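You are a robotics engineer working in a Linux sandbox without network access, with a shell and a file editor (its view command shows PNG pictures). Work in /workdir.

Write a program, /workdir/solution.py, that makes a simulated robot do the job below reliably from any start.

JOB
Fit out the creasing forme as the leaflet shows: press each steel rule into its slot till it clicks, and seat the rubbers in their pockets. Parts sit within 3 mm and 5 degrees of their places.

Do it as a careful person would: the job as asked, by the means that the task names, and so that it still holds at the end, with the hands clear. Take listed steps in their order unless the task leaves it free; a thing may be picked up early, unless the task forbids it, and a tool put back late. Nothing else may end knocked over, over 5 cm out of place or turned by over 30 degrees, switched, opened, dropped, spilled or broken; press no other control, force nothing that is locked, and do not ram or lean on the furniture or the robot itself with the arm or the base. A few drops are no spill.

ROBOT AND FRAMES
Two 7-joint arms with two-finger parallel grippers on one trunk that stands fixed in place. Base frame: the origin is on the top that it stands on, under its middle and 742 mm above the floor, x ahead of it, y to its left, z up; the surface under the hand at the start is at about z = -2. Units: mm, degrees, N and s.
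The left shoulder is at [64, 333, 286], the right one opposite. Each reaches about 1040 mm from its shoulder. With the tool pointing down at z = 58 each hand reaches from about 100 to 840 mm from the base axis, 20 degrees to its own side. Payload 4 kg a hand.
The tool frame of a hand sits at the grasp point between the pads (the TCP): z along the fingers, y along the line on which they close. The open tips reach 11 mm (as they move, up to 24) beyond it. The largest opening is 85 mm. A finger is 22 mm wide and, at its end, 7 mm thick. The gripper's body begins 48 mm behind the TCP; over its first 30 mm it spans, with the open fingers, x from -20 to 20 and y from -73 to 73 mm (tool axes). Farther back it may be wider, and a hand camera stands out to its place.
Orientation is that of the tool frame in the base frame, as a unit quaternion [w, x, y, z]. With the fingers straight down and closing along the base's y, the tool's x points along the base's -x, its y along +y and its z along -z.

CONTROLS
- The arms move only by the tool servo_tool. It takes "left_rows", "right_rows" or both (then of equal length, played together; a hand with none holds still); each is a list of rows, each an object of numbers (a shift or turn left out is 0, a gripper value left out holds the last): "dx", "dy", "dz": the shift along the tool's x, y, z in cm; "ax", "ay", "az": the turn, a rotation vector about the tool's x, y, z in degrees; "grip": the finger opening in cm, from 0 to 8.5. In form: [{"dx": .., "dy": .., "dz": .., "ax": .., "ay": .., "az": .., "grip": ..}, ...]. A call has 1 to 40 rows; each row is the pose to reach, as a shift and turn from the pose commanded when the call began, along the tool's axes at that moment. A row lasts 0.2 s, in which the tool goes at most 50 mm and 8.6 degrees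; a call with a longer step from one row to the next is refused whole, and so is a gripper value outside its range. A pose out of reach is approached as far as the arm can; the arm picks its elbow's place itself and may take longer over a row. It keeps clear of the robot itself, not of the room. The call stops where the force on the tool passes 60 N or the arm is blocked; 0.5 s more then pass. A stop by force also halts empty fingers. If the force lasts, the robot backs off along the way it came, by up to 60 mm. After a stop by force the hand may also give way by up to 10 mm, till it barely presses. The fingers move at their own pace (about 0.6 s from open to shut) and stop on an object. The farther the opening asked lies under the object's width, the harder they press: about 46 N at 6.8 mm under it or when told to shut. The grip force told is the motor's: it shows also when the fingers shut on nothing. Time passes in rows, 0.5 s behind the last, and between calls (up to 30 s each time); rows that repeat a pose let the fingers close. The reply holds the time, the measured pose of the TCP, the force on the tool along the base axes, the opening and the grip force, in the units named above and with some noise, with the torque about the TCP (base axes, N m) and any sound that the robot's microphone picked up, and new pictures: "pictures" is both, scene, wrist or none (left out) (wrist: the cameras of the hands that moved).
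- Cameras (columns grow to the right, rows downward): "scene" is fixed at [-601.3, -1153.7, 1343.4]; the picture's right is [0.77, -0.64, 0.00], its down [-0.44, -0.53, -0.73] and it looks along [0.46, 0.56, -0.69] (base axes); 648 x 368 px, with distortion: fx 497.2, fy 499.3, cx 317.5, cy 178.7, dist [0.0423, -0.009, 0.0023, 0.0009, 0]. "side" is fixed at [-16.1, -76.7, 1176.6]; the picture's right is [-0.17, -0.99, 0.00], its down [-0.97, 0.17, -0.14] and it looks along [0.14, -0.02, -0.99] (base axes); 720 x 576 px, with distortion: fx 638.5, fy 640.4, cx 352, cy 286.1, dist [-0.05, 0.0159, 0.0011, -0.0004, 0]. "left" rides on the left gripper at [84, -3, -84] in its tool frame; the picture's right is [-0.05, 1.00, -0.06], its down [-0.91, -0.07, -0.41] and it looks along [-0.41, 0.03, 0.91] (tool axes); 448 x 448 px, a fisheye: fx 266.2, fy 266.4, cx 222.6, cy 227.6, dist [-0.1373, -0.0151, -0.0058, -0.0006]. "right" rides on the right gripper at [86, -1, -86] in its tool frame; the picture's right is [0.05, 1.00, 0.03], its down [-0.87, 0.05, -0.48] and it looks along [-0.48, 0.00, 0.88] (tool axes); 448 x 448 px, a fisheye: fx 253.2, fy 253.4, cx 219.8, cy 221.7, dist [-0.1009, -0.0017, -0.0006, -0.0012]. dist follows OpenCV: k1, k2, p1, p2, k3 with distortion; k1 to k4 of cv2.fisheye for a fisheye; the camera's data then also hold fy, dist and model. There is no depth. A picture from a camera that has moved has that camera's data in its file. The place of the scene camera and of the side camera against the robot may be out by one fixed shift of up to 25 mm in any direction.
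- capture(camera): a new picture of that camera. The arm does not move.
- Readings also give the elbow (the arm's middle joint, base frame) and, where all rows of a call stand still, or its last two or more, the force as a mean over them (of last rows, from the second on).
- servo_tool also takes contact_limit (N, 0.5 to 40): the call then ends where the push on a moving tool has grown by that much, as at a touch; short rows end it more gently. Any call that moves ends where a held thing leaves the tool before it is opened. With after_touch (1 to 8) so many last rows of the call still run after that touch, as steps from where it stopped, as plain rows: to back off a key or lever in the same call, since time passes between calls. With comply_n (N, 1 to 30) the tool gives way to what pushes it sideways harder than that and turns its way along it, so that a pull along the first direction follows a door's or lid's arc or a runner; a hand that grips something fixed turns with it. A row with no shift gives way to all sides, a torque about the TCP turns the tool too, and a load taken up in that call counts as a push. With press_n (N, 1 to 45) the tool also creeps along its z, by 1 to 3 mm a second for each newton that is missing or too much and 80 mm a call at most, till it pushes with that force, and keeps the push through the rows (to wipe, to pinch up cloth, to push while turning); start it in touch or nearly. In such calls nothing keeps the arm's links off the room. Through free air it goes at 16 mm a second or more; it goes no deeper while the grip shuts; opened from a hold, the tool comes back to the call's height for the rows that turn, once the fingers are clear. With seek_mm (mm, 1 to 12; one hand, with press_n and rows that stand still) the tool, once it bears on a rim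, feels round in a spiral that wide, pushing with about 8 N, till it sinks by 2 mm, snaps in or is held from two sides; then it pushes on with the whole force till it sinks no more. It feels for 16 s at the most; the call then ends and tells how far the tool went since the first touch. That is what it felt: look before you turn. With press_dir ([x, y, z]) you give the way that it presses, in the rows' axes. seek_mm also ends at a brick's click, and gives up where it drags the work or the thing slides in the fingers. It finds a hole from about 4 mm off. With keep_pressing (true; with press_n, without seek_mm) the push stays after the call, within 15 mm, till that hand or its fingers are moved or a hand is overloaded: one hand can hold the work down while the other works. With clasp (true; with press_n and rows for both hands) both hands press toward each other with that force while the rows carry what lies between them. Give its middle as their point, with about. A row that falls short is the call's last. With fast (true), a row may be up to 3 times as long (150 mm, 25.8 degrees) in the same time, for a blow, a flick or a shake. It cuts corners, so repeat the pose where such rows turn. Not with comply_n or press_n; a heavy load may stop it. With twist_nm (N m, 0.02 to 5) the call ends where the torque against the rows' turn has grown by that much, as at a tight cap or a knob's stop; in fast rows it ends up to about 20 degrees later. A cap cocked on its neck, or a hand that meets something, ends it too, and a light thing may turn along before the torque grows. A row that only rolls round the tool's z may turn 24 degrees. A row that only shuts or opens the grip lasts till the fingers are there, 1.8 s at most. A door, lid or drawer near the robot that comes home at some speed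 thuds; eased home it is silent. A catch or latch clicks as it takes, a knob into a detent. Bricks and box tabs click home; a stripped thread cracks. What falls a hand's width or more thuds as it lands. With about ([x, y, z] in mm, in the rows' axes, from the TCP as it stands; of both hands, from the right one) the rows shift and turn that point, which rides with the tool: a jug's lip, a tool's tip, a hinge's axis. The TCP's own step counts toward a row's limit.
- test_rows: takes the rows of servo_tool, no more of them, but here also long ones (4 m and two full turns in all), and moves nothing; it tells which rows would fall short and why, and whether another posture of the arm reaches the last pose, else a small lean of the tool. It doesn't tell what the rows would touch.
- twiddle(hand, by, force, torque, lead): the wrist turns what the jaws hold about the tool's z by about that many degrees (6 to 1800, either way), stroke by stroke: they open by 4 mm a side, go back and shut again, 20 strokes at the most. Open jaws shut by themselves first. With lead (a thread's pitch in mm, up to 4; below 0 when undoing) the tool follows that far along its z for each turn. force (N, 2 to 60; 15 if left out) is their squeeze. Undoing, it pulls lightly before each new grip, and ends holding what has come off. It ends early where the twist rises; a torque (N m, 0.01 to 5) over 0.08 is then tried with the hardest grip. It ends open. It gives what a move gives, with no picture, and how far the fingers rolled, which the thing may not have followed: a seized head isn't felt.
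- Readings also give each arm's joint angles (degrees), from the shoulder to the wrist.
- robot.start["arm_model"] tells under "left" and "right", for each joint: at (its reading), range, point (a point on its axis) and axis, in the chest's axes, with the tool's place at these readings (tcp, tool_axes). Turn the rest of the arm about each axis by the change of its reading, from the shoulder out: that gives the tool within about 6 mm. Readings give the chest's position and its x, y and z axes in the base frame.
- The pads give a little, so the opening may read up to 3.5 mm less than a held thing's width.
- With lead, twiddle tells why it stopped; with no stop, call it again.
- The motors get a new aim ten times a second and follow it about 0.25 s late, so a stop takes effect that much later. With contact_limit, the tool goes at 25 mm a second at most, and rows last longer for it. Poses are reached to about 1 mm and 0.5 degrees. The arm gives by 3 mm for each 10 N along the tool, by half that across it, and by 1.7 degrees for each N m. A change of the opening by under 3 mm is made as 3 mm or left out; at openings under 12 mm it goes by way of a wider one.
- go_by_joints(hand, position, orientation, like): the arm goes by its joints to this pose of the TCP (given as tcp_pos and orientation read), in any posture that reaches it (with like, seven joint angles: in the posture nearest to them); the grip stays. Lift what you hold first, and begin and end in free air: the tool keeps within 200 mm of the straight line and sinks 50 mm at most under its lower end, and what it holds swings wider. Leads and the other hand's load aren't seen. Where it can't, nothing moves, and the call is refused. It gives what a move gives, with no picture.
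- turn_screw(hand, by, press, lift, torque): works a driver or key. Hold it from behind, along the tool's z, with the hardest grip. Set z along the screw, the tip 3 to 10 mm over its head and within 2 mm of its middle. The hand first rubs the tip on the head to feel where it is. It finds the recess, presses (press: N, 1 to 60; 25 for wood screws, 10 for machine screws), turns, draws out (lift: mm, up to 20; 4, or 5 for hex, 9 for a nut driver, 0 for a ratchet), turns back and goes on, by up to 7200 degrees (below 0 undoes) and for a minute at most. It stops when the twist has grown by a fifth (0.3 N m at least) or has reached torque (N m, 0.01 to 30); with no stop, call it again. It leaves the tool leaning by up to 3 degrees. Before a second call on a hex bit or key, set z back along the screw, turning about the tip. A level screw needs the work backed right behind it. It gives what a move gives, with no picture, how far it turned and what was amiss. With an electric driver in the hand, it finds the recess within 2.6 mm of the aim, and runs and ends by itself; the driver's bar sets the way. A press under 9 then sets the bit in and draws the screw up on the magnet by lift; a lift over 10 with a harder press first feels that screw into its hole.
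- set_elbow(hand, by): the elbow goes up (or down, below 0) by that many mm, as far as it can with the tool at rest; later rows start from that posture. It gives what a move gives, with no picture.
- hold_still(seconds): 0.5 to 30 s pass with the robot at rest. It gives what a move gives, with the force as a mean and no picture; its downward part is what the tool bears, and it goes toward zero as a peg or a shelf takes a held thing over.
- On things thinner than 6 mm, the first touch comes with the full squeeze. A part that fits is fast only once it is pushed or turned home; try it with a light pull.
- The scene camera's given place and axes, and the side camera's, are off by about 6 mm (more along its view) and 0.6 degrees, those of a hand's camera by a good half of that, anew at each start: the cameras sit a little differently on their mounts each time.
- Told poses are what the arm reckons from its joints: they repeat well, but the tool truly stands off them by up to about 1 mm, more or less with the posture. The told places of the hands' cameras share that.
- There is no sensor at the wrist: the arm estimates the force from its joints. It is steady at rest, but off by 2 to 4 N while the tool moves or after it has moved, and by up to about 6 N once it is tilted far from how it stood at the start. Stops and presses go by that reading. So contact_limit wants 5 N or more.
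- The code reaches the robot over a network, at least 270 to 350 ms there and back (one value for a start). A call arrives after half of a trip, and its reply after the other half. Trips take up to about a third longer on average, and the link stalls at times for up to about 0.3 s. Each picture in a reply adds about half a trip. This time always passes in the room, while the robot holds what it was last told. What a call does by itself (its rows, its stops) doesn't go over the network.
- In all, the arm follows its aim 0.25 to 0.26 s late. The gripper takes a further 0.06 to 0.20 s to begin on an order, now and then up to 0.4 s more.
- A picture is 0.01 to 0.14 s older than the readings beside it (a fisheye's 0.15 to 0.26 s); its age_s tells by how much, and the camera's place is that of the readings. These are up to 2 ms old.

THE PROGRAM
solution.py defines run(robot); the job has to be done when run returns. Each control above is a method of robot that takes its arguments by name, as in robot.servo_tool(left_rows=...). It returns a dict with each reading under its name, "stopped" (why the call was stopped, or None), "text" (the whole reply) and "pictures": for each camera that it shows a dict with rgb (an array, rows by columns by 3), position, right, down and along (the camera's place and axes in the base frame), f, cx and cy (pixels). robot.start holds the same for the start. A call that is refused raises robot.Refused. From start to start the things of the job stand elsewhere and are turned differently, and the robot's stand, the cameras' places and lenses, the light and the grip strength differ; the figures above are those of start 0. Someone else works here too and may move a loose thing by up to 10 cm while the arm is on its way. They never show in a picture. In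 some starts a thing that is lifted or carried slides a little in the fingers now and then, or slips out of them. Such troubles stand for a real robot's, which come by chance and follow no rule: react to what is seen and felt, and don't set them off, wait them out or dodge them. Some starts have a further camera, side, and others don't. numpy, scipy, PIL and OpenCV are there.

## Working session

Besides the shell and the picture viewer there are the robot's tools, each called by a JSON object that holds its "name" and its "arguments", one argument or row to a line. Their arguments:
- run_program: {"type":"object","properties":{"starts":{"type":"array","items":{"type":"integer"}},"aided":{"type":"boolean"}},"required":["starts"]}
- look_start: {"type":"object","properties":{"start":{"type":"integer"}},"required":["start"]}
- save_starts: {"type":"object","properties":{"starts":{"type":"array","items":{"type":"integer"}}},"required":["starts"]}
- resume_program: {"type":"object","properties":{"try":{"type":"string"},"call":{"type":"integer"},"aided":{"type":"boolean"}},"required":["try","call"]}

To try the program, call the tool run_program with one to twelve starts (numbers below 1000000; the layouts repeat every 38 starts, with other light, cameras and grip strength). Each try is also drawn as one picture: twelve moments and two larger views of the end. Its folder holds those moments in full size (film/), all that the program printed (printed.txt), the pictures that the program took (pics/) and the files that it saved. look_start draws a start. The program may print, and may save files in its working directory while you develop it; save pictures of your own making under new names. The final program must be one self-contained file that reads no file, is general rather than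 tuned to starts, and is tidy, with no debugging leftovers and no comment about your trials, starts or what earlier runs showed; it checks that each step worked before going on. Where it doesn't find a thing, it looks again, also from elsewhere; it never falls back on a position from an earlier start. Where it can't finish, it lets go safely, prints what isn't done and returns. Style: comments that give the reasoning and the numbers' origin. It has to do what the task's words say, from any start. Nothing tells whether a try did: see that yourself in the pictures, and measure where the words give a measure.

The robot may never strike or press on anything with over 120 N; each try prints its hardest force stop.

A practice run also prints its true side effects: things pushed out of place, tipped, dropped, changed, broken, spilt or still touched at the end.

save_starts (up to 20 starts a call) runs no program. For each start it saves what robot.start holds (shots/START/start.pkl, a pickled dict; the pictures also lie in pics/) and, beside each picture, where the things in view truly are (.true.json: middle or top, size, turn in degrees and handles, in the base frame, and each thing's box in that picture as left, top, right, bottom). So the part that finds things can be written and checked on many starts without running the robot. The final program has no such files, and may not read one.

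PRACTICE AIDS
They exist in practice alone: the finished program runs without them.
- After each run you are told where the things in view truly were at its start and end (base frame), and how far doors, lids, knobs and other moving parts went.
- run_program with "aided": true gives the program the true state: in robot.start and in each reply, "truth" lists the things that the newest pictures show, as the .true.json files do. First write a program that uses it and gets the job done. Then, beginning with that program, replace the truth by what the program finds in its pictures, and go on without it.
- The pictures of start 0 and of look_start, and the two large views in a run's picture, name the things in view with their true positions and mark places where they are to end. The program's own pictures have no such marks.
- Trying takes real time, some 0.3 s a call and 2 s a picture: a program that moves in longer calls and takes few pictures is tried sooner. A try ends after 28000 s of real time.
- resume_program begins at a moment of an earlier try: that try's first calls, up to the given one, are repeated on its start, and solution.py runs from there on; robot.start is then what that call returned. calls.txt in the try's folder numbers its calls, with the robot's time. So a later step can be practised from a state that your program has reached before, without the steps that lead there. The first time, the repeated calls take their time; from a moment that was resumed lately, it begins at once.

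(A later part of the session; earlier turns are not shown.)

```bash
cd /workdir && cat src/c3_strays.py src/f_cell.py
```

```text
# ---------------------------------------------------------------- parts that have fallen

def fallen_rubbers(views, forme, kind, screens, known):
    """Rubbers other than the known ones, however they lie; the first view is from above."""
    found = []
    for guess in rubber_patches(views[0], forme, kind, known):
        sight = views[0].place - guess.centre
        starts = [Box(guess.centre + rise * sight / sight[2], guess.axes @ turn(swing), guess.size, kind)
                  for rise in (0, 9, 18) for swing in ([0, 0, 0], [60, 0, 0], [120, 0, 0], [0, 90, 0])]
        rubber, share = max((fit_outline(views, start, screens, (8, 6, 4, 2, 2), True) for start in starts),
                            key=lambda fit: fit[1])
        debug("fallen rubber", rubber.centre, rubber.axes[2], share)
        if share > 0.6:
            found.append(rubber.levelled())
    return found


def is_home(rubber, home):
    """Whether a rubber is seen within 2 mm and 4 degrees of its place; too low it can't be."""
    x, y, z = rubber.centre - home.centre
    askew = np.degrees(np.arccos(abs(np.diag(home.axes.T @ rubber.axes)).min().clip(0, 1)))
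    if norm(rubber.centre - home.centre) < 8: debug("SEATED", home.local(rubber.centre), askew)
    return np.hypot(x, y) < 2 and z < 2 and askew < 4


def shades(view):
    """Brightness and two hues on scales where light doesn't matter; hue counts more than shadow."""
    red, green, blue = np.moveaxis(np.log(cv2.GaussianBlur(view.rgb, (0, 0), 0.8) + 15), -1, 0)
    return np.stack([(red + green + blue) / 6, red - blue, 2 * green - red - blue], -1)


def face_axes(poses):
    """A flat rule's pose is the middle of its upper face, its yaw and two tilts."""
    return Rotation.from_euler("ZYX", poses[..., 3:], degrees=True).as_matrix()


def plate_score(views, size, gap):
    """Rates poses by how well they frame an even grey rectangle, looking a gap (mm) to each side.

    Steel mirrors the room, so it has no colour of its own; on the bench it's only a little duller.
    """
    length, _, width = size
    spots = []
    for out, across, sign in itertools.product((-gap, gap), (False, True), (1, -1)):
        for share in (-0.36, -0.14, 0.14, 0.36):  # none at the long rule's notch
            spots.append((share * length, sign * (width / 2 + out), 0) if across
                         else (sign * (length / 2 + out), share * width, 0))
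    images = [shades(view) for view in views]

    def score(poses):
        points, total = poses[:, None, :3] + np.array(spots) @ face_axes(poses).swapaxes(1, 2), 0
        for view, image in zip(views, images):
            inner, outer = np.split(view.sample(points, image), 2, axis=1)
            own = inner.mean(1, keepdims=True)
            contrast = norm(outer - inner) / (norm(inner - own).mean(1, keepdims=True) + 0.02)
            sides = (contrast / (contrast + 2)).reshape(-1, 4, 4).mean(2)
            grey = (own[:, 0, 1] < 0.25) & (abs(own[:, 0, 2]) < 0.3)
            total += np.nan_to_num(grey * (sides.mean(1) + sides.min(1)) / 2)
        return total / len(views)
    return score


def fit_plate(views, kind, size, guesses, loose):
    """The flat rule near the best of some poses, and its score."""
    spread = np.array([2, 2, 3 * loose, 4, 5 * loose, 10 * loose])
    pose = narrow_in(plate_score(views, size, 3.5), guesses, spread, 100)[0]
    pose, score = narrow_in(plate_score(views, size, 1.6), pose[None], spread / 2, 40)
    debug("plate", pose, score)
    axes = face_axes(pose)
    # The notch marks a long rule's foot. The others look alike both ways, so that is left to trial.
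    spots = pose[:3] + np.array([(0, 7, 0), (0, -7, 0), (13, 0, 0), (-13, 0, 0)]) @ axes.T
    colours = np.array([view.sample(spots, shades(view)) for view in views])
    odd = np.nansum(norm(colours[:, :2] - colours[:, 2:].mean(1, keepdims=True)), 0)
    foot_first = turn([90 if odd[0] > odd[1] else -90, 0, 0])
    return Box(pose[:3] - axes[:, 2], axes @ foot_first, size, kind).levelled(), score


def glints(view, known):
    """Thin, bright, grey lines, apart from the known rules: an upper edge mirrors the lamps."""
    soft = cv2.GaussianBlur(view.rgb, (0, 0), 0.7)
    disc = cv2.getStructuringElement(cv2.MORPH_ELLIPSE, (9, 9))
    lines = cv2.morphologyEx(np.log(soft + 15), cv2.MORPH_TOPHAT, disc).max(-1) * (warmth(soft) < 0.15)
    for rule in known:
        edge = rule.centre + np.linspace([-0.5, 0, 0.5], [0.5, 0, 0.5], 20) * rule.size @ rule.axes.T
        cv2.polylines(lines, [np.int32(view.pixels(edge[view.pixels(edge)[:, 0] > 0]).round())], False, 0, 5)
    return lines / (lines + 0.25)


def edge_score(views, images, length, blur):
    """Rates poses by how well a glint runs along them in every view and ends where they do."""
    spots = np.r_[np.linspace(-1, 1, 9) * (length / 2 - 1.5), np.array([-1, 1]) * (length / 2 + 1.5 * blur)]
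    images = [blur * cv2.GaussianBlur(image, (0, 0), 0.7 * blur) for image in images]

    def score(poses):
        points = poses[:, None, :3] + spots[:, None] * face_axes(poses)[:, None, :, 0]
        seen = np.nan_to_num([view.sample(points, image) for view, image in zip(views, images)])
        seen = np.sort(seen[..., :9])[..., 1:6].mean(-1) - seen[..., 9:].max(-1) / 2
        return (seen.mean(0) + seen.min(0)) / 2
    return score


def fit_edge(views, kind, size, guesses, loose, known=()):
    """The upright rule whose upper edge is near the best of some poses, and its score."""
    spread, images = np.array([2, 2, 3 * loose, 3, 3 * loose, 0]), [glints(view, known) for view in views]
    pose = narrow_in(edge_score(views, images, size[0], 5), guesses, spread, 100)[0]
    pose, score = narrow_in(edge_score(views, images, size[0], 1), pose[None], spread / 2, 40)
    debug("edge", pose, score)
    axes = face_axes(pose)
    return Box(pose[:3] - axes[:, 2] * size[2] / 2, axes, size, kind), score


def fallen_rule(views, forme, kind, near, known):
    """The rule that lies, leans or stands within 13 cm of a spot, on anything there; or None."""
    guesses = np.random.default_rng(0).uniform([-130, -130, 0, 0, 0, 0], [130, 130, 30, 180, 0, 0], (150000, 6))
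    guesses[:, :3] += [*near[:2], forme.table]
    lying, flatness = fit_plate(views, kind, forme.size(kind), guesses, True)
    standing, glint = fit_edge(views, kind, forme.size(kind), guesses + [0, 0, 17, 0, 0, 0], True, known)
    return lying, flatness, standing, glint


def refit(view, thing, screens):
    """A rack or loose part where one picture shows it, close to its known place; else None."""
    lying = thing.resting()
    if thing.kind not in RULES:
        seen, share = fit_outline([view], thing, screens)
        debug("SEEN", seen.centre - thing.centre, seen.yaw - thing.yaw, share, getattr(seen, "bloat", 0))
        return seen if share > 0.55 else None
    top = lying.centre + lying.axes[:, 2] * lying.size[2] / 2
    pose = np.r_[top, Rotation.from_matrix(lying.axes).as_euler("ZYX", True)]
    fit = fit_edge if lying.size[2] > lying.size[1] else fit_plate
    seen, score = fit([view], thing.kind, thing.size, pose[None], False)
    return thing.moved(seen.centre - thing.centre, wrap(seen.yaw - thing.yaw, 180)) if score > 0.4 else None


# ---------------------------------------------------------------- knowing the bench

# Where the left hand looks from 450 mm up; the right one does so in mirror image.
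FIRST_LOOKS = [(360, 380), (130, 150), (470, 60)]
FURTHER_LOOKS = [(700, 330), (780, 60), (200, 520), (520, 540), (300, 200), (560, 200), (40, 60)]

# A waiting part, the thing that tells its place (its rack, or itself) and its slot in that rack.
Offer = collections.namedtuple("Offer", "part thing slot")


class Cell:
    """What is known of the bench, and the looking and feeling that find it out."""

    def __init__(self, robot):
        self.robot = robot
        self.arms = {side: Arm(robot, side, self) for side in MIRROR}
        self.forme = self.leaflet = None
        self.sighted = {}  # each rack or loose rubber: (how often it was seen, how coarsely at best)
        self.emptied = set()  # racks' slots that hold no rule any more
        self.filled = {}  # each finished seat: its part

    def tall_things(self):
        """Until the leaflet is found, it may stand anywhere ahead."""
        if self.leaflet is None:
            return [Box([950, 0, 0], np.eye(3), [1400, 3000, 600])]
        return self.leaflet + [Box([0, 0, self.forme.table - 50], np.eye(3), [4000, 4000, 100])]

    def low_things(self):
        """A slab over all that lies on the bench: racked and seated rules end 33 mm above it."""
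        return Box([0, 0, self.forme.table if self.forme else 5], np.eye(3), [4000, 4000, 66])

    def things(self, kind):
        """Those of a kind that were seen from two places or more, the surest first."""
        seen = [box for box in self.sighted if box.kind == kind and self.sighted[box][0] > 1]
        count = 1 if kind in RACK_SIZE else len(self.free_seats(kind))
        return sorted(seen, key=lambda box: -self.sighted[box][0])[:count]

    def free_seats(self, kind):
        return [seat for seat in SEATS[kind] if seat not in self.filled]

    def racks(self):
        return [rack for name in RACK_SIZE for rack in self.things(name)]

    def rack_slots(self, kind):
        return [Offer(rule, rack, (rack.kind, number)) for rack in self.racks()
                for number, rule in enumerate(racked_rules(rack)) if rule.kind == kind]

    def offers(self, kind):
        """The parts of a kind that wait to be fitted."""
        racked = [offer for offer in self.rack_slots(kind) if offer.slot not in self.emptied]
        return [Offer(part, part, None) for part in self.things(kind)] + racked

    def lacks(self, kind):
        return len(self.offers(kind)) < len(self.free_seats(kind))

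    def screens(self, forme, part=None):
        """The known things that may hide a part from a camera."""
        return self.leaflet + forme.boxes() + [box for box in self.filled.values() if box is not part]

    def neighbours(self, part):
        """All that a hand at this part could meet."""
        boxes = self.screens(self.forme) + self.racks() + FIXTURES
        boxes += [offer.part for kind in SEATS for offer in self.offers(kind)
                  if norm(offer.part.centre - part.centre) > 5]
        return [box for box in boxes if box.distance(part.centre) < 200] + self.tall_things()[-1:]

    def record(self, arm, box, coarseness=0.0, votes=9):
        """Adds a sighting, by default a close and sure one. The finest one gives the pose."""
        box = box.moved((self.forme.table - arm.forme.table) * UP)
        for old in [old for old in self.sighted if old.kind == box.kind]:
            if norm(old.centre - box.centre) < 11:
                old_votes, old_coarseness = self.sighted.pop(old)
                votes += old_votes
                if old_coarseness < coarseness:
                    box, coarseness = old, old_coarseness
        self.sighted[box] = votes, coarseness

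    def take_in(self, arm, views, finders=(spot_racks, spot_rubbers)):
        for view, finder in itertools.product(views, finders):
            for box, share in finder(view, arm.forme, self.screens(arm.forme)):
                self.record(arm, box, view.grain(box.centre, box.axes.T[:2]).max() / share ** 3, 1)

    def make_room_for(self, arm):
        other = self.arms[OTHER[arm.side]]
        if not other.parked:
            other.travel(PARKED)
            other.parked = True

    def look_at(self, arm, point, distance, yaws=range(0, 360, 45), pitches=(15, 30, 45, 0, -15)):
        """A picture with the point in its free upper part; at a pitch of 15 it is from right above."""
        self.make_room_for(arm)
        sight = np.array([84, 0, -84]) + distance * np.array([-0.26, 0, 0.97])
        turns = [(abs(pitch - pitches[0]) / 15, tool_axes(yaw, pitch)) for yaw in yaws for pitch in pitches]
        try:
            arm.go_easiest([(cost, point - axes @ sight, axes) for cost, axes in turns])
        except (Trouble, self.robot.Refused) as trouble:
            debug("no view", point, trouble)
            return []
        if arm.opening < 80:
            arm.grip(85)
        return [arm.look()]

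    def look_round(self, spot, distance):
        """An arm and its pictures of a spot: from above, and from aside in two directions."""
        point = np.r_[spot[:2], self.forme.table + 15]
        for arm in self.ready_arms(point):
            views = self.look_at(arm, point, distance)
            if views:
                outwards = yaw_of(point - SHOULDER @ MIRROR[arm.side])
                for yaws in (np.array([45, 25, 70, -135]), np.array([-45, -25, -70, 135])):
                    views += self.look_at(arm, point, distance, outwards + yaws, (45, -15))
            if len(views) > 1:
                return arm, views
        return None, []

    def look_over(self, arm, places):
        return [view for x, y in places
                for view in self.look_at(arm, np.array([x, y, 0.0]) @ MIRROR[arm.side], 450)]

    def feel_height(self, arm, spots):
        """Touches one of the spots with shut fingertips and gives its height."""
        arm.grip(0)
        position, axes = arm.go_easiest([(pitch / 5, *tips_at(spot, yaw, pitch)) for spot in spots
                                         for yaw in range(0, 360, 45) for pitch in (0, 20, 40)], 65)
        arm.move(position + 12 * UP, axes)
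        if not arm.touch(position - 12 * UP, axes):
            raise Trouble("the fingers don't meet the forme")
        height = spots[0][2] + arm.position[2] - position[2]
        arm.move(position + 75 * UP, axes)
        return height

    def tune(self, arm, views):
        """Calibrates a hand's camera on the forme; cameras are poor at height, so that is felt."""
        outwards = yaw_of(self.forme.origin - SHOULDER @ MIRROR[arm.side])
        for y, distance, yaw, pitch in ((60, 230, -110, 0), (-60, 200, 0, 0), (0, 260, 0, 35), (0, 200, 110, 0)):
            views += self.look_at(arm, self.forme.point(0, y), distance, outwards + yaw + np.array([0, -20, 20]),
                                  pitch + np.array([0, 15, -15, -50]))
        seen = calibrate(views, self.forme, 8)[1]
        height = self.feel_height(arm, [seen.point(-88, 60), seen.point(88, -40)])
        arm.mount, arm.forme = calibrate(views, Forme(np.r_[seen.pose[:2], height, seen.pose[3:]]), 0.01)
        debug("FORME", arm.side, arm.forme.pose, arm.forme.scale, height - seen.pose[2])

    def survey(self):
        """Finds forme and leaflet from high up, calibrates both hands, and notes the parts."""
        fixed = [View(picture) for name, picture in self.robot.start["pictures"].items() if name not in MIRROR]
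        views = {side: [] for side in MIRROR}
        for arm in self.arms.values():
            arm.move(np.r_[arm.position[:2], max(arm.position[2], 400)], step=40)
        for places in (FIRST_LOOKS, FURTHER_LOOKS):
            for side, arm in self.arms.items():
                if arm.forme:
                    continue
                views[side] += self.look_over(arm, places)
                if self.leaflet is None:
                    fits = [(len(forme.measure(view, 1.5)[0]), forme) for view in views[side] + fixed
                            for forme in [spot_forme(view)] if forme]
                    self.forme = max(fits, key=lambda fit: fit[0], default=(0, None))[1]
                    self.leaflet = self.forme and find_leaflet(views[side] + fixed, self.forme)
                if self.leaflet is None:
                    continue
                try:
                    self.tune(arm, views[side])
                except (Trouble, self.robot.Refused) as trouble:
                    print(f"The {side} hand isn't ready yet: {trouble}")
                    arm.back_off()
                    continue
                if len(self.ready_arms()) == 1:
                    self.forme = arm.forme
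                views[side] = [view.correct(arm.mount) for view in views[side]]
                self.leaflet = find_leaflet(views[side], arm.forme) or self.leaflet
                self.take_in(arm, views[side])
        if not self.ready_arms():
            raise Trouble("the forme and its leaflet weren't found")

    def ready_arms(self, near=None):
        arms = [arm for arm in self.arms.values() if arm.forme]
        return arms if near is None else sorted(
            arms, key=lambda arm: abs(norm((near - SHOULDER @ MIRROR[arm.side])[:2]) - 420) + 100 * arm.parked)

    def note_fallen(self, arm, part):
        """Cameras are poor at height, so a part that seems close to its support is put on it."""
        tops = [box.top for box in arm.forme.boxes() + self.racks() if box.is_under(part.centre)]
        gap = max(tops, default=arm.forme.table) - (2 * part.centre[2] - part.top)
        self.record(arm, part.moved(gap * UP if abs(gap) < 5 else 0))

    def note_rubber(self, arm, rubber):
        """A rubber that was seen closely is either done, well within the job's limits, or loose."""
        for seat in self.free_seats(rubber.kind):
            home = arm.forme.seated(rubber.kind, seat)
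            if is_home(rubber, home):
                self.filled[seat] = home
                return
        self.note_fallen(arm, rubber)

    def look_for_rubber(self, kind, spot, may_follow=True):
        """How a rubber lies shows only in pictures centred on it, so one further off is followed."""
        arm, views = self.look_round(spot, 200)
        if not views:
            return
        known = [Box(box.centre, box.axes, box.size + 5)
                 for box in [*self.things(kind), *self.filled.values()] if box.kind == kind]
        screens = self.screens(arm.forme) + self.racks()
        for rubber in fallen_rubbers(views, arm.forme, kind, screens, known + self.leaflet):
            if not self.lacks(kind):
                return
            if may_follow and norm((rubber.centre - spot)[:2]) > 40:
                self.look_for_rubber(kind, rubber.centre, False)
            else:
                self.note_rubber(arm, rubber)

    def look_for_rule(self, kind, spot):
        """A rule may have dropped back into its rack or into the forme; else it lies somewhere."""
        arm, views = self.look_round(spot, 220)
        if not views:
            return
        self.take_in(arm, views, [spot_racks])
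        self.emptied -= {offer.slot for offer in self.rack_slots(kind) if stands(views, offer.part)}
        for seat in self.free_seats(kind):
            rule = arm.forme.seated(kind, seat).moved(UP)  # not clicked in, it stands up to 2 mm proud
            if self.lacks(kind) and stands(views, rule):
                self.record(arm, rule)
        rule = self.lacks(kind) and fallen_rule(views, arm.forme, kind, spot)
        if rule:
            self.note_fallen(arm, rule)

    def search(self, kind, near=None):
        """Looks from more and more places, first round a spot, until no part of a kind is missing."""
        look_closely = self.look_for_rule if kind in RULES else self.look_for_rubber
        ring = [np.zeros(3)] + [150 * heading(yaw) for yaw in (0, 120, 240, 60, 180, 300)]
        for offset in ring if near is not None else []:
            if self.lacks(kind):
                look_closely(kind, near + offset)
        for arm, place in itertools.product(self.ready_arms(near), FURTHER_LOOKS + FIRST_LOOKS):
            if self.lacks(kind):
                self.take_in(arm, self.look_over(arm, [place]))
        spots = [rack.centre for rack in self.racks()]
        for spot in spots + [self.forme.point(0, 70), self.forme.point(0, -70)]:
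            if self.lacks(kind):
                look_closely(kind, spot)

    def inspect_rubbers(self):
        """Measures the seated rubbers; one that is out of place counts as not done again."""
        arm, views = self.look_round(self.forme.origin, 250)
        for seat, part in list(self.filled.items()) if views else []:
            if part.kind in RUBBERS:
                home = arm.forme.seated(part.kind, seat)
                rubber, share = fit_outline(views, home, self.screens(arm.forme, part), (4, 2, 2), True)
                debug("INSPECT", seat, share, home.local(rubber.centre), turn_of(home.axes.T @ rubber.axes))
                if share < 0.55 or not is_home(rubber.levelled(), home):
                    del self.filled[seat]
                    self.search(part.kind, home.centre)
```

```bash
cd /workdir && cat src/b_forme.py src/c1_leaflet.py src/c2_parts.py
```

```text
# ---------------------------------------------------------------- the forme

# The kit at its nominal size, in mm; one common scale, measured on the forme, applies to all.
# The forme is a carton blank with panels 72 and 48 wide and 100 high. Its origin is the middle
# of the third long slot from the left, on the top face, x along that slot towards the leaflet.
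SIZE = {"long": (92, 2, 23.3), "medium": (64, 2, 23.3), "short": (40, 2, 23.3),
        "red": (50, 12, 16), "green": (36, 12, 16)}
SEATS = {"long": [(0, y, 0) for y in (120, 48, 0, -72)],
         "medium": [(98, 84, 90), (50, 84, 90), (-50, -36, 90), (-98, -36, 90)],
         "short": [(50, 24, 90), (-50, 24, 90), (50, -96, 90), (-50, -96, 90)],
         "red": [(0, y, 0) for y in (84, 24, -36, -96)],
         "green": [(74, 84, 90), (-74, -36, 90)]}
RULES, RUBBERS = ("long", "medium", "short"), ("red", "green")  # the leaflet's steps 2 to 6
NAME = {kind: kind + (" rule" if kind in RULES else " rubber") for kind in SEATS}
BOARD_THICKNESS, SLOT_DEPTH, POCKET_DEPTH = 18.0, 12.0, 3.0


def forme_probes():
    """Places where two facing edges of an opening can be measured: one row for each pair."""
    rows = []
    for kind, seats in SEATS.items():
        width = SIZE[kind][1] + 0.7
        for seat in seats:
            along, across = heading(seat[2]), heading(seat[2] + 90)
            # A bridge parts each long slot in two.
            pieces = [(25.1, 42.8), (-25.1, 42.8)] if kind == "long" else [(0, SIZE[kind][0] + 0.8)]
            for shift, length in pieces:
                middle = np.r_[seat[:2], 0] + shift * along
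                rows.append((seat, middle, along, length / 2, 0.2 * width * across))
                for step in np.linspace(6 - length / 2, length / 2 - 6, int(length // 10)):
                    rows.append((seat, middle + step * along, across, width / 2, 4 * along))
    seats, *columns = zip(*rows)
    return (seats, *map(np.array, columns))


PROBE_SEAT, PROBE_MIDDLE, PROBE_NORMAL, PROBE_HALF, PROBE_BREADTH = forme_probes()


class Forme:
    def __init__(self, pose):
        self.pose = np.array(pose, float)
        self.origin, self.yaw, self.scale = self.pose[:3], self.pose[3], self.pose[4]
        self.table = self.origin[2] - BOARD_THICKNESS * self.scale

    def point(self, x, y, z=0.0):
        return self.origin + self.scale * about_z(self.yaw) @ [x, y, z]

    def size(self, kind):
        return self.scale * np.array(SIZE[kind], float)

    def boxes(self):
        """The board, and the steel plate with its bolts that shows at both ends."""
        axes = about_z(self.yaw)
        return [Box(self.point(0, 6, -9), axes, self.scale * np.array([250, 292, 18])),
                Box(self.point(0, 6, -15), axes, self.scale * np.array([250, 326, 6]))]

    def seated(self, kind, seat):
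        """Where a part is when it is home in a seat."""
        depth = SLOT_DEPTH if kind in RULES else POCKET_DEPTH
        return Box(self.point(*seat[:2], SIZE[kind][2] / 2 - depth),
                   about_z(self.yaw + seat[2]), self.size(kind), kind)

    def measure(self, view, reach, filled=()):
        """Finds the openings' edges within reach (mm) of where this pose puts them.

        Edges count only in facing pairs at the right distance: that cancels the bias of blur
        and rejects whatever stands in front. Gives probe numbers, camera rays and mm per pixel.
        """
        axes = about_z(self.yaw)
        middle = self.origin + self.scale * PROBE_MIDDLE @ axes.T
        normal, half = PROBE_NORMAL @ axes.T, PROBE_HALF * self.scale
        breadth = np.linspace(-1, 1, 9)[:, None, None, None] * (PROBE_BREADTH @ axes.T)[:, None]
        grain = view.grain(middle, normal)
        step = (reach + 2 * grain) / 20
        offsets = half[:, None] + np.arange(-20, 21) * step[:, None]
        grey = view.rgb @ np.float32([0.6, 0.4, 0.0])
        good, found = grain < 2.5, []
        for sign in (1, -1):
            points = middle[:, None] + sign * offsets[..., None] * normal[:, None] + breadth
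            profile = np.nan_to_num(view.sample(points, grey)).mean(0)
            index, slope = steepest(profile)
            wood = np.percentile(profile[:, -1], 75)
            good &= (slope * grain / step > 0.08 * wood) & (profile[:, -1] > 0.55 * wood)
            found.append(half + (index - 20) * step)
        good &= abs(found[0] + found[1] - 2 * half) < 0.6 + 1.2 * grain
        ends = np.stack([middle + found[0][:, None] * normal, middle - found[1][:, None] * normal], 1)
        good &= [seat not in filled for seat in PROBE_SEAT]
        return np.flatnonzero(good), (ends[good] - view.place) @ view.axes, grain[good]

    def misses(self, view, measured):
        """By how many pixels the measured openings miss this pose."""
        probes, rays, grain = measured
        rays = rays @ view.axes.T
        points = (view.place + rays * (self.origin[2] - view.place[2]) / rays[..., 2:]).mean(1)
        local = (points - self.origin) @ about_z(self.yaw) - self.scale * PROBE_MIDDLE[probes]
        return (local * PROBE_NORMAL[probes]).sum(1) / grain

    def fitted(self, view, spread, reaches, filled=()):
        """The pose that suits one picture, each of its values held to this one by a spread."""
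        forme = self
        for reach in reaches:
            measured = forme.measure(view, reach, filled)
            change = robust_fit(lambda x: Forme(self.pose + x).misses(view, measured), spread)
            forme = Forme(self.pose + change)
        return forme


def spot_forme(view):
    """The forme's pose from the pattern of its six pockets in one picture, or None."""
    grid = plan_grid(13.0, 2.0)
    plan = np.nan_to_num(view.sample(grid))
    wood = cv2.morphologyEx(plan, cv2.MORPH_CLOSE, np.ones((13, 13)))
    dark = (plan[..., 0] < 0.6 * wood[..., 0]) & (wood[..., 0] > 1.15 * wood[..., 2])
    dark = ndimage.binary_opening(dark, np.ones((3, 3)))  # removes the slots
    spots = np.array([complex(*points.mean(0)[:2]) for points in blobs(dark, grid, 60, 260)])
    pockets = np.array([complex(*seat[:2]) for kind in RUBBERS for seat in SEATS[kind]])
    # As complex numbers, turn and scale are one factor. Five pockets also match the wrong way
    # round, so the slots have the last word.
    tried, best, most = set(), None, 45
    for (a, b), i in itertools.product(itertools.permutations(spots, 2), range(3)):
        factor = (b - a) / (pockets[i + 1] - pockets[i])
        if not 0.85 < abs(factor) < 1.17:
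            continue
        apart = abs(a + factor * (pockets - pockets[i])[:, None] - spots)
        match = np.where(apart.min(1) < 7, apart.argmin(1), -1)
        if (match >= 0).sum() < 4 or tuple(match) in tried:
            continue
        tried.add(tuple(match))
        factor, origin = np.polyfit(pockets[match >= 0], spots[match[match >= 0]], 1)
        forme = Forme([origin.real, origin.imag, 13.0, np.angle(factor, True), abs(factor)])
        forme = forme.fitted(view, [3, 3, 0.1, 1, 0.02], (3, 1.5))
        count = len(forme.measure(view, 1.5)[0])
        if count > most:
            best, most = forme, count
    return best


def calibrate(views, forme, height_spread):
    """Solves for a hand camera's mounting error and the forme's pose together.

    Pictures from different places and turns of the hand only agree for the right mounting.
    """
    # Mounting spreads are the stated ones: about 3.5 mm (more along the view) and 0.35 degrees.
    spread = [3.5, 3.5, 5, 0.35, 0.35, 0.35, 10, 10, height_spread, 2, 0.03]
    change = np.zeros(11)
    for first in (True, False):
        guess, measured = Forme(forme.pose + change[6:]), []
        for view in views:
            view.correct(change[:6])
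            own = spot_forme(view) if first else guess
            if own is not None and abs(wrap(own.yaw - forme.yaw)) < 10:
                own = own.fitted(view, [1, 1, 1, 0.2, 0.002], (2.5,))
                measured.append((view, own.measure(view, 1.5)))
        if not measured:
            raise Trouble("the hand's camera doesn't find the forme")

        def misses(x):
            return np.concatenate([Forme(forme.pose + x[6:]).misses(view.correct(x[:6]), edges)
                                   for view, edges in measured])
        change = robust_fit(misses, spread)
    left = misses(change)
    debug("calibration", change, len(left), np.median(abs(left)), [len(e[0]) for v, e in measured])
    if (abs(left) < 0.7).sum() < 200:
        raise Trouble("the hand's pictures of the forme don't agree")
    return change[:6], Forme(forme.pose + change[6:])


# ---------------------------------------------------------------- the leaflet

# The leaflet leans back at 60 degrees behind the forme. At nominal size its face is 446 by 330,
# and its eight tan drawings lie at these places (to the right of its middle, and up the face).
DRAWINGS = np.array([(-160, 222), (-53, 207), (54, 205), (162, 207),
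                     (-160, 64), (-53, 64), (55, 78), (162, 73)], float)


def warmth(rgb):
    """Above zero for wood and red rubber, below for the bluish bench, whatever the brightness."""
    return (rgb[..., 0] - rgb[..., 2]) / (rgb[..., 0] + rgb[..., 2] + 12)


def leaflet_points(forme, poses, spots):
    """Spots of the face for rows of poses: foot x, y and yaw in the forme's axes, and scale."""
    x, y, yaw, scale = np.moveaxis(poses, -1, 0)[..., None]
    level = x + 1j * y + scale * np.exp(1j * np.radians(yaw)) * (spots[:, 1] / 2 - 1j * spots[:, 0])
    points = np.stack([level.real, level.imag, scale * spots[:, 1] * np.sin(np.pi / 3)], -1)
    return forme.point(0, 0, -BOARD_THICKNESS) + points @ about_z(forme.yaw).T


def find_leaflet(views, forme):
    """Boxes that fill out the leaflet's stand, or None; the first one is its face."""
    ring = np.array([(np.cos(a), np.sin(a)) for a in np.arange(6) * np.pi / 3])
    spots = (DRAWINGS[:, None] + np.vstack([ring * [18, 11], ring * [50, 42]])).reshape(-1, 2)
    maps = [(view, cv2.GaussianBlur(warmth(view.rgb), (0, 0), 1.5)) for view in views]

    def drawings_seen(poses):
        """A drawing counts by how much warmer it is than the paper all round it."""
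        points, total = leaflet_points(forme, poses, spots), 0
        for view, warm in maps:
            values = view.sample(points, warm).reshape(len(poses), len(DRAWINGS), 2, -1)
            inner, outer = values[:, :, 0], values[:, :, 1]
            contrast = inner.mean(-1) - outer.mean(-1) - outer.std(-1) - inner.std(-1) / 2
            total += np.nan_to_num(contrast).clip(0, 0.3) / 0.15
        return np.sqrt(total).sum(1)
    guesses = np.random.default_rng(0).uniform([120, -170, -22, 0.8], [290, 170, 22, 1.2], (2500, 4))
    pose, seen = narrow_in(drawings_seen, guesses, [12, 12, 3, 0.04])
    debug("leaflet", pose, seen)
    if seen < 6:
        return None
    scale, level = pose[3], about_z(forme.yaw + pose[2])
    foot, middle = leaflet_points(forme, pose, np.array([(0, 0), (0, 165)]))
    face = Box(middle + level @ [3, 0, 0], level @ turn([0, 30, 0]), [6, 446 * scale, 330 * scale])
    # Behind the face: the foot plate, 210 deep, and the ribs on it, as steps.
    steps = [((105, 0, 4), (210, 446, 8)), ((130, 0, 40), (160, 420, 80)),
             ((160, 0, 85), (100, 420, 170)), ((175, 0, 125), (50, 420, 250))]
    return [face] + [Box(foot + scale * level @ centre, level, scale * np.array(size))
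                     for centre, size in steps]


# ---------------------------------------------------------------- racks and loose parts

# The two wooden racks at nominal size, and where the rules stand in them.
RACK_SIZE = {"long rack": (120, 140, 16), "mixed rack": (164, 144, 16)}
RACK_SLOTS = {"long rack": [("long", 0, y) for y in (-51, -17, 17, 51)],
              "mixed rack": [(kind, x, y) for kind, x in (("medium", 36), ("short", -50))
                             for y in (-54, -18, 18, 54)]}
RACK_FLOOR = 7.3  # height of a racked rule's foot over the bench


def tint(rgb, kind):
    """A hue measure that is highest on this kind of thing, and the brightness it was divided by."""
    red, green, blue = np.moveaxis(rgb, -1, 0)
    own, other = {"red": (red, green), "green": (green, np.maximum(red, blue))}.get(kind, (red, blue))
    brightness = (own + other + 12) / (1.5 if kind == "green" else 1)  # the green is a dull one
    return np.stack([(own - other) / brightness, brightness], -1)


def outline(box, eye):
    """Points along the box's outline as seen from the eye, and the way out of it at each."""
    points, normals = [], []
    facing = box.local(eye)
    for k, s, t in itertools.product(range(3), (-1, 1), (-1, 1)):
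        i, j = (k + 1) % 3, (k + 2) % 3
        if (s * facing[i] > box.size[i] / 2) == (t * facing[j] > box.size[j] / 2):
            continue
        out = s * box.size[i] / 2 * box.axes[:, i] + t * box.size[j] / 2 * box.axes[:, j]
        sight = box.centre + out - eye
        normal = np.cross(box.axes[:, k], sight / norm(sight))
        count = int(np.sqrt(box.size[k]) * norm(normal) * 1.5)
        for share in (np.arange(count) + 0.5) / max(count, 1) - 0.5:
            points.append(box.centre + out + 0.8 * share * box.size[k] * box.axes[:, k])
            normals.append(normal / norm(normal) * np.sign(normal @ out))
    return np.array(points), np.array(normals)


def outline_edges(view, colour, box, screens, reach):
    """Finds a colour's edge within reach (mm) of a box's outline.

    Gives a row for each edge point, in pixels: how far a shift and a turn of the box move it, and
    how far out it was found. Also gives how many points should have been found.
    """
    points, normals = outline(box, view.place)
    grain = view.grain(points, normals)
    step = (reach + 2 * grain) / 20
    probes = points[:, None] + (np.arange(-20, 21) * step[:, None])[..., None] * normals[:, None]
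    hue, brightness = np.moveaxis(np.nan_to_num(view.sample(probes, colour)), -1, 0)
    shown = brightness.all(1) & view.shows(points, screens, 0.7)
    index, slope = steepest(-hue)
    # The hue tells which edge it is, but leans to its darker side; the amount of colour doesn't.
    fine = steepest((hue[:, -4:].mean(1, keepdims=True) - hue) * brightness)[0]
    offset = (index - 20) * step + np.clip((fine - index) * step, -grain, grain)
    rows = np.c_[normals, np.radians(np.cross(points - box.centre, normals)), offset] / grain[:, None]
    return rows[shown & (slope * grain / step > 0.025)], max(shown.sum(), 0.6 * len(shown))


def fit_outline(views, box, screens=(), reaches=(7, 4, 2, 2), loose=False):
    """Shifts and turns a box until its outline lies on its colour's edge in all pictures.

    Only a loose box may also rise and tilt. Gives the box and the share of its outline that fits.
    """
    colours, found = [tint(view.rgb, box.kind) for view in views], 0.0
    for reach in reaches:
        rows, expected = zip(*(outline_edges(view, colour, box, screens, reach)
                               for view, colour in zip(views, colours)))
        rows = np.vstack(rows)
        if len(rows) < 0.4 * sum(expected):
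            return box, 0.0

        def misses(x):
            """Blur moves all of a colour edge outwards or inwards alike: the last unknown."""
            return rows[:, 6] - rows[:, :6] @ x[:6] - x[6]
        change = robust_fit(misses, np.r_[reach * np.array([1, 1, loose, 3 * loose, 3 * loose, 3]), 0.2])
        box = Box(box.centre + change[:3], turn(change[3:6]) @ box.axes, box.size, box.kind)
        found = (abs(misses(change)) < 0.8).sum() / sum(expected)
    box.bloat = change[6]  # debug
    return box, found * (abs(change[6]) < 1.3)


def racked_rules(rack):
    """The rules of a full rack."""
    scale = rack.size[2] / RACK_SIZE[rack.kind][2]
    height = RACK_FLOOR + (SIZE["long"][2] - RACK_SIZE[rack.kind][2]) / 2
    return [Box(rack.centre + scale * rack.axes @ [x, y, height], rack.axes,
                scale * np.array(SIZE[kind]), kind) for kind, x, y in RACK_SLOTS[rack.kind]]


def patch_box(points, forme, size, kind):
    """A box of a nominal size on the bench, lengthwise in the rectangle round a patch."""
    (x, y), sides, angle = cv2.minAreaRect(points[:, :2].astype(np.float32))
    size = forme.scale * np.array(size)
    axes = about_z(angle + 90 * (sides[0] < sides[1]))
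    return Box([x, y, forme.table + size[2] / 2], axes, size, kind)


def lines_between(view, rack):
    """How much shows where only the medium rules' slots reach: tells the mixed rack's ends apart."""
    rows = [y for kind, _, y in RACK_SLOTS["mixed rack"] if kind == "medium"]
    spots = np.array([[(x, y + side, 8) for x in range(8, 28, 3) for y in rows] for side in (0, -12, 12)])
    red = np.nan_to_num(view.sample(rack.centre + rack.size[2] / 16 * spots @ rack.axes.T))[..., 0]
    return np.mean(abs(np.log((red[0] + 5) / (red[1:].mean(0) + 5))))


def spot_racks(view, forme, screens):
    """The racks that a picture shows, each with the share of its outline that was found."""
    grid = plan_grid(forme.table + 11, 2.5)
    mask = view.sample(grid, cv2.GaussianBlur(warmth(view.rgb), (0, 0), 0.8)) > 0.17
    mask[mask] = view.shows(grid[mask], screens, 3)
    # Filling covers the rules; opening drops a rubber that touches the rack.
    mask = ndimage.binary_fill_holes(ndimage.binary_closing(mask)).astype(np.uint8)
    mask = cv2.morphologyEx(mask, cv2.MORPH_OPEN, cv2.getStructuringElement(cv2.MORPH_ELLIPSE, (17, 17)))
    found = []
    for points in blobs(mask, grid, 1700, 6000):
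        rack, share = max((fit_outline([view], patch_box(points, forme, size, kind).moved(0, yaw), screens)
                           for kind, size in RACK_SIZE.items() for yaw in (0, 90)), key=lambda fit: fit[1])
        if share > 0.75:
            found.append((max(rack, rack.moved(0, 180), key=lambda box: lines_between(view, box)), share))
    return found


def rubber_patches(view, forme, kind, screens):
    """A first guess at a rubber on the bench for each patch of its colour that isn't screened."""
    grid = plan_grid(forme.table + 11, 2.5)
    hue = np.nan_to_num(view.sample(grid, cv2.GaussianBlur(tint(view.rgb, kind)[..., 0], (0, 0), 0.8)))
    ground = cv2.morphologyEx(hue, cv2.MORPH_OPEN, np.ones((17, 17)))
    peak = cv2.dilate(hue, np.ones((7, 7)))
    mask = (2 * hue > peak + ground) & (peak - ground > 0.13) & (peak > (0.27 if kind == "red" else 0.1))
    mask[mask] = view.shows(grid[mask], screens)
    return [patch_box(points, forme, SIZE[kind], kind) for points in blobs(mask, grid, 30, 500)]


def spot_rubbers(view, forme, screens):
    """The rubbers that stand on the bench, each with the share of its outline that was found."""
    fits = [fit_outline([view], guess, screens) for kind in RUBBERS
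            for guess in rubber_patches(view, forme, kind, screens)]
    return [(rubber, share) for rubber, share in fits if share > 0.65]
```

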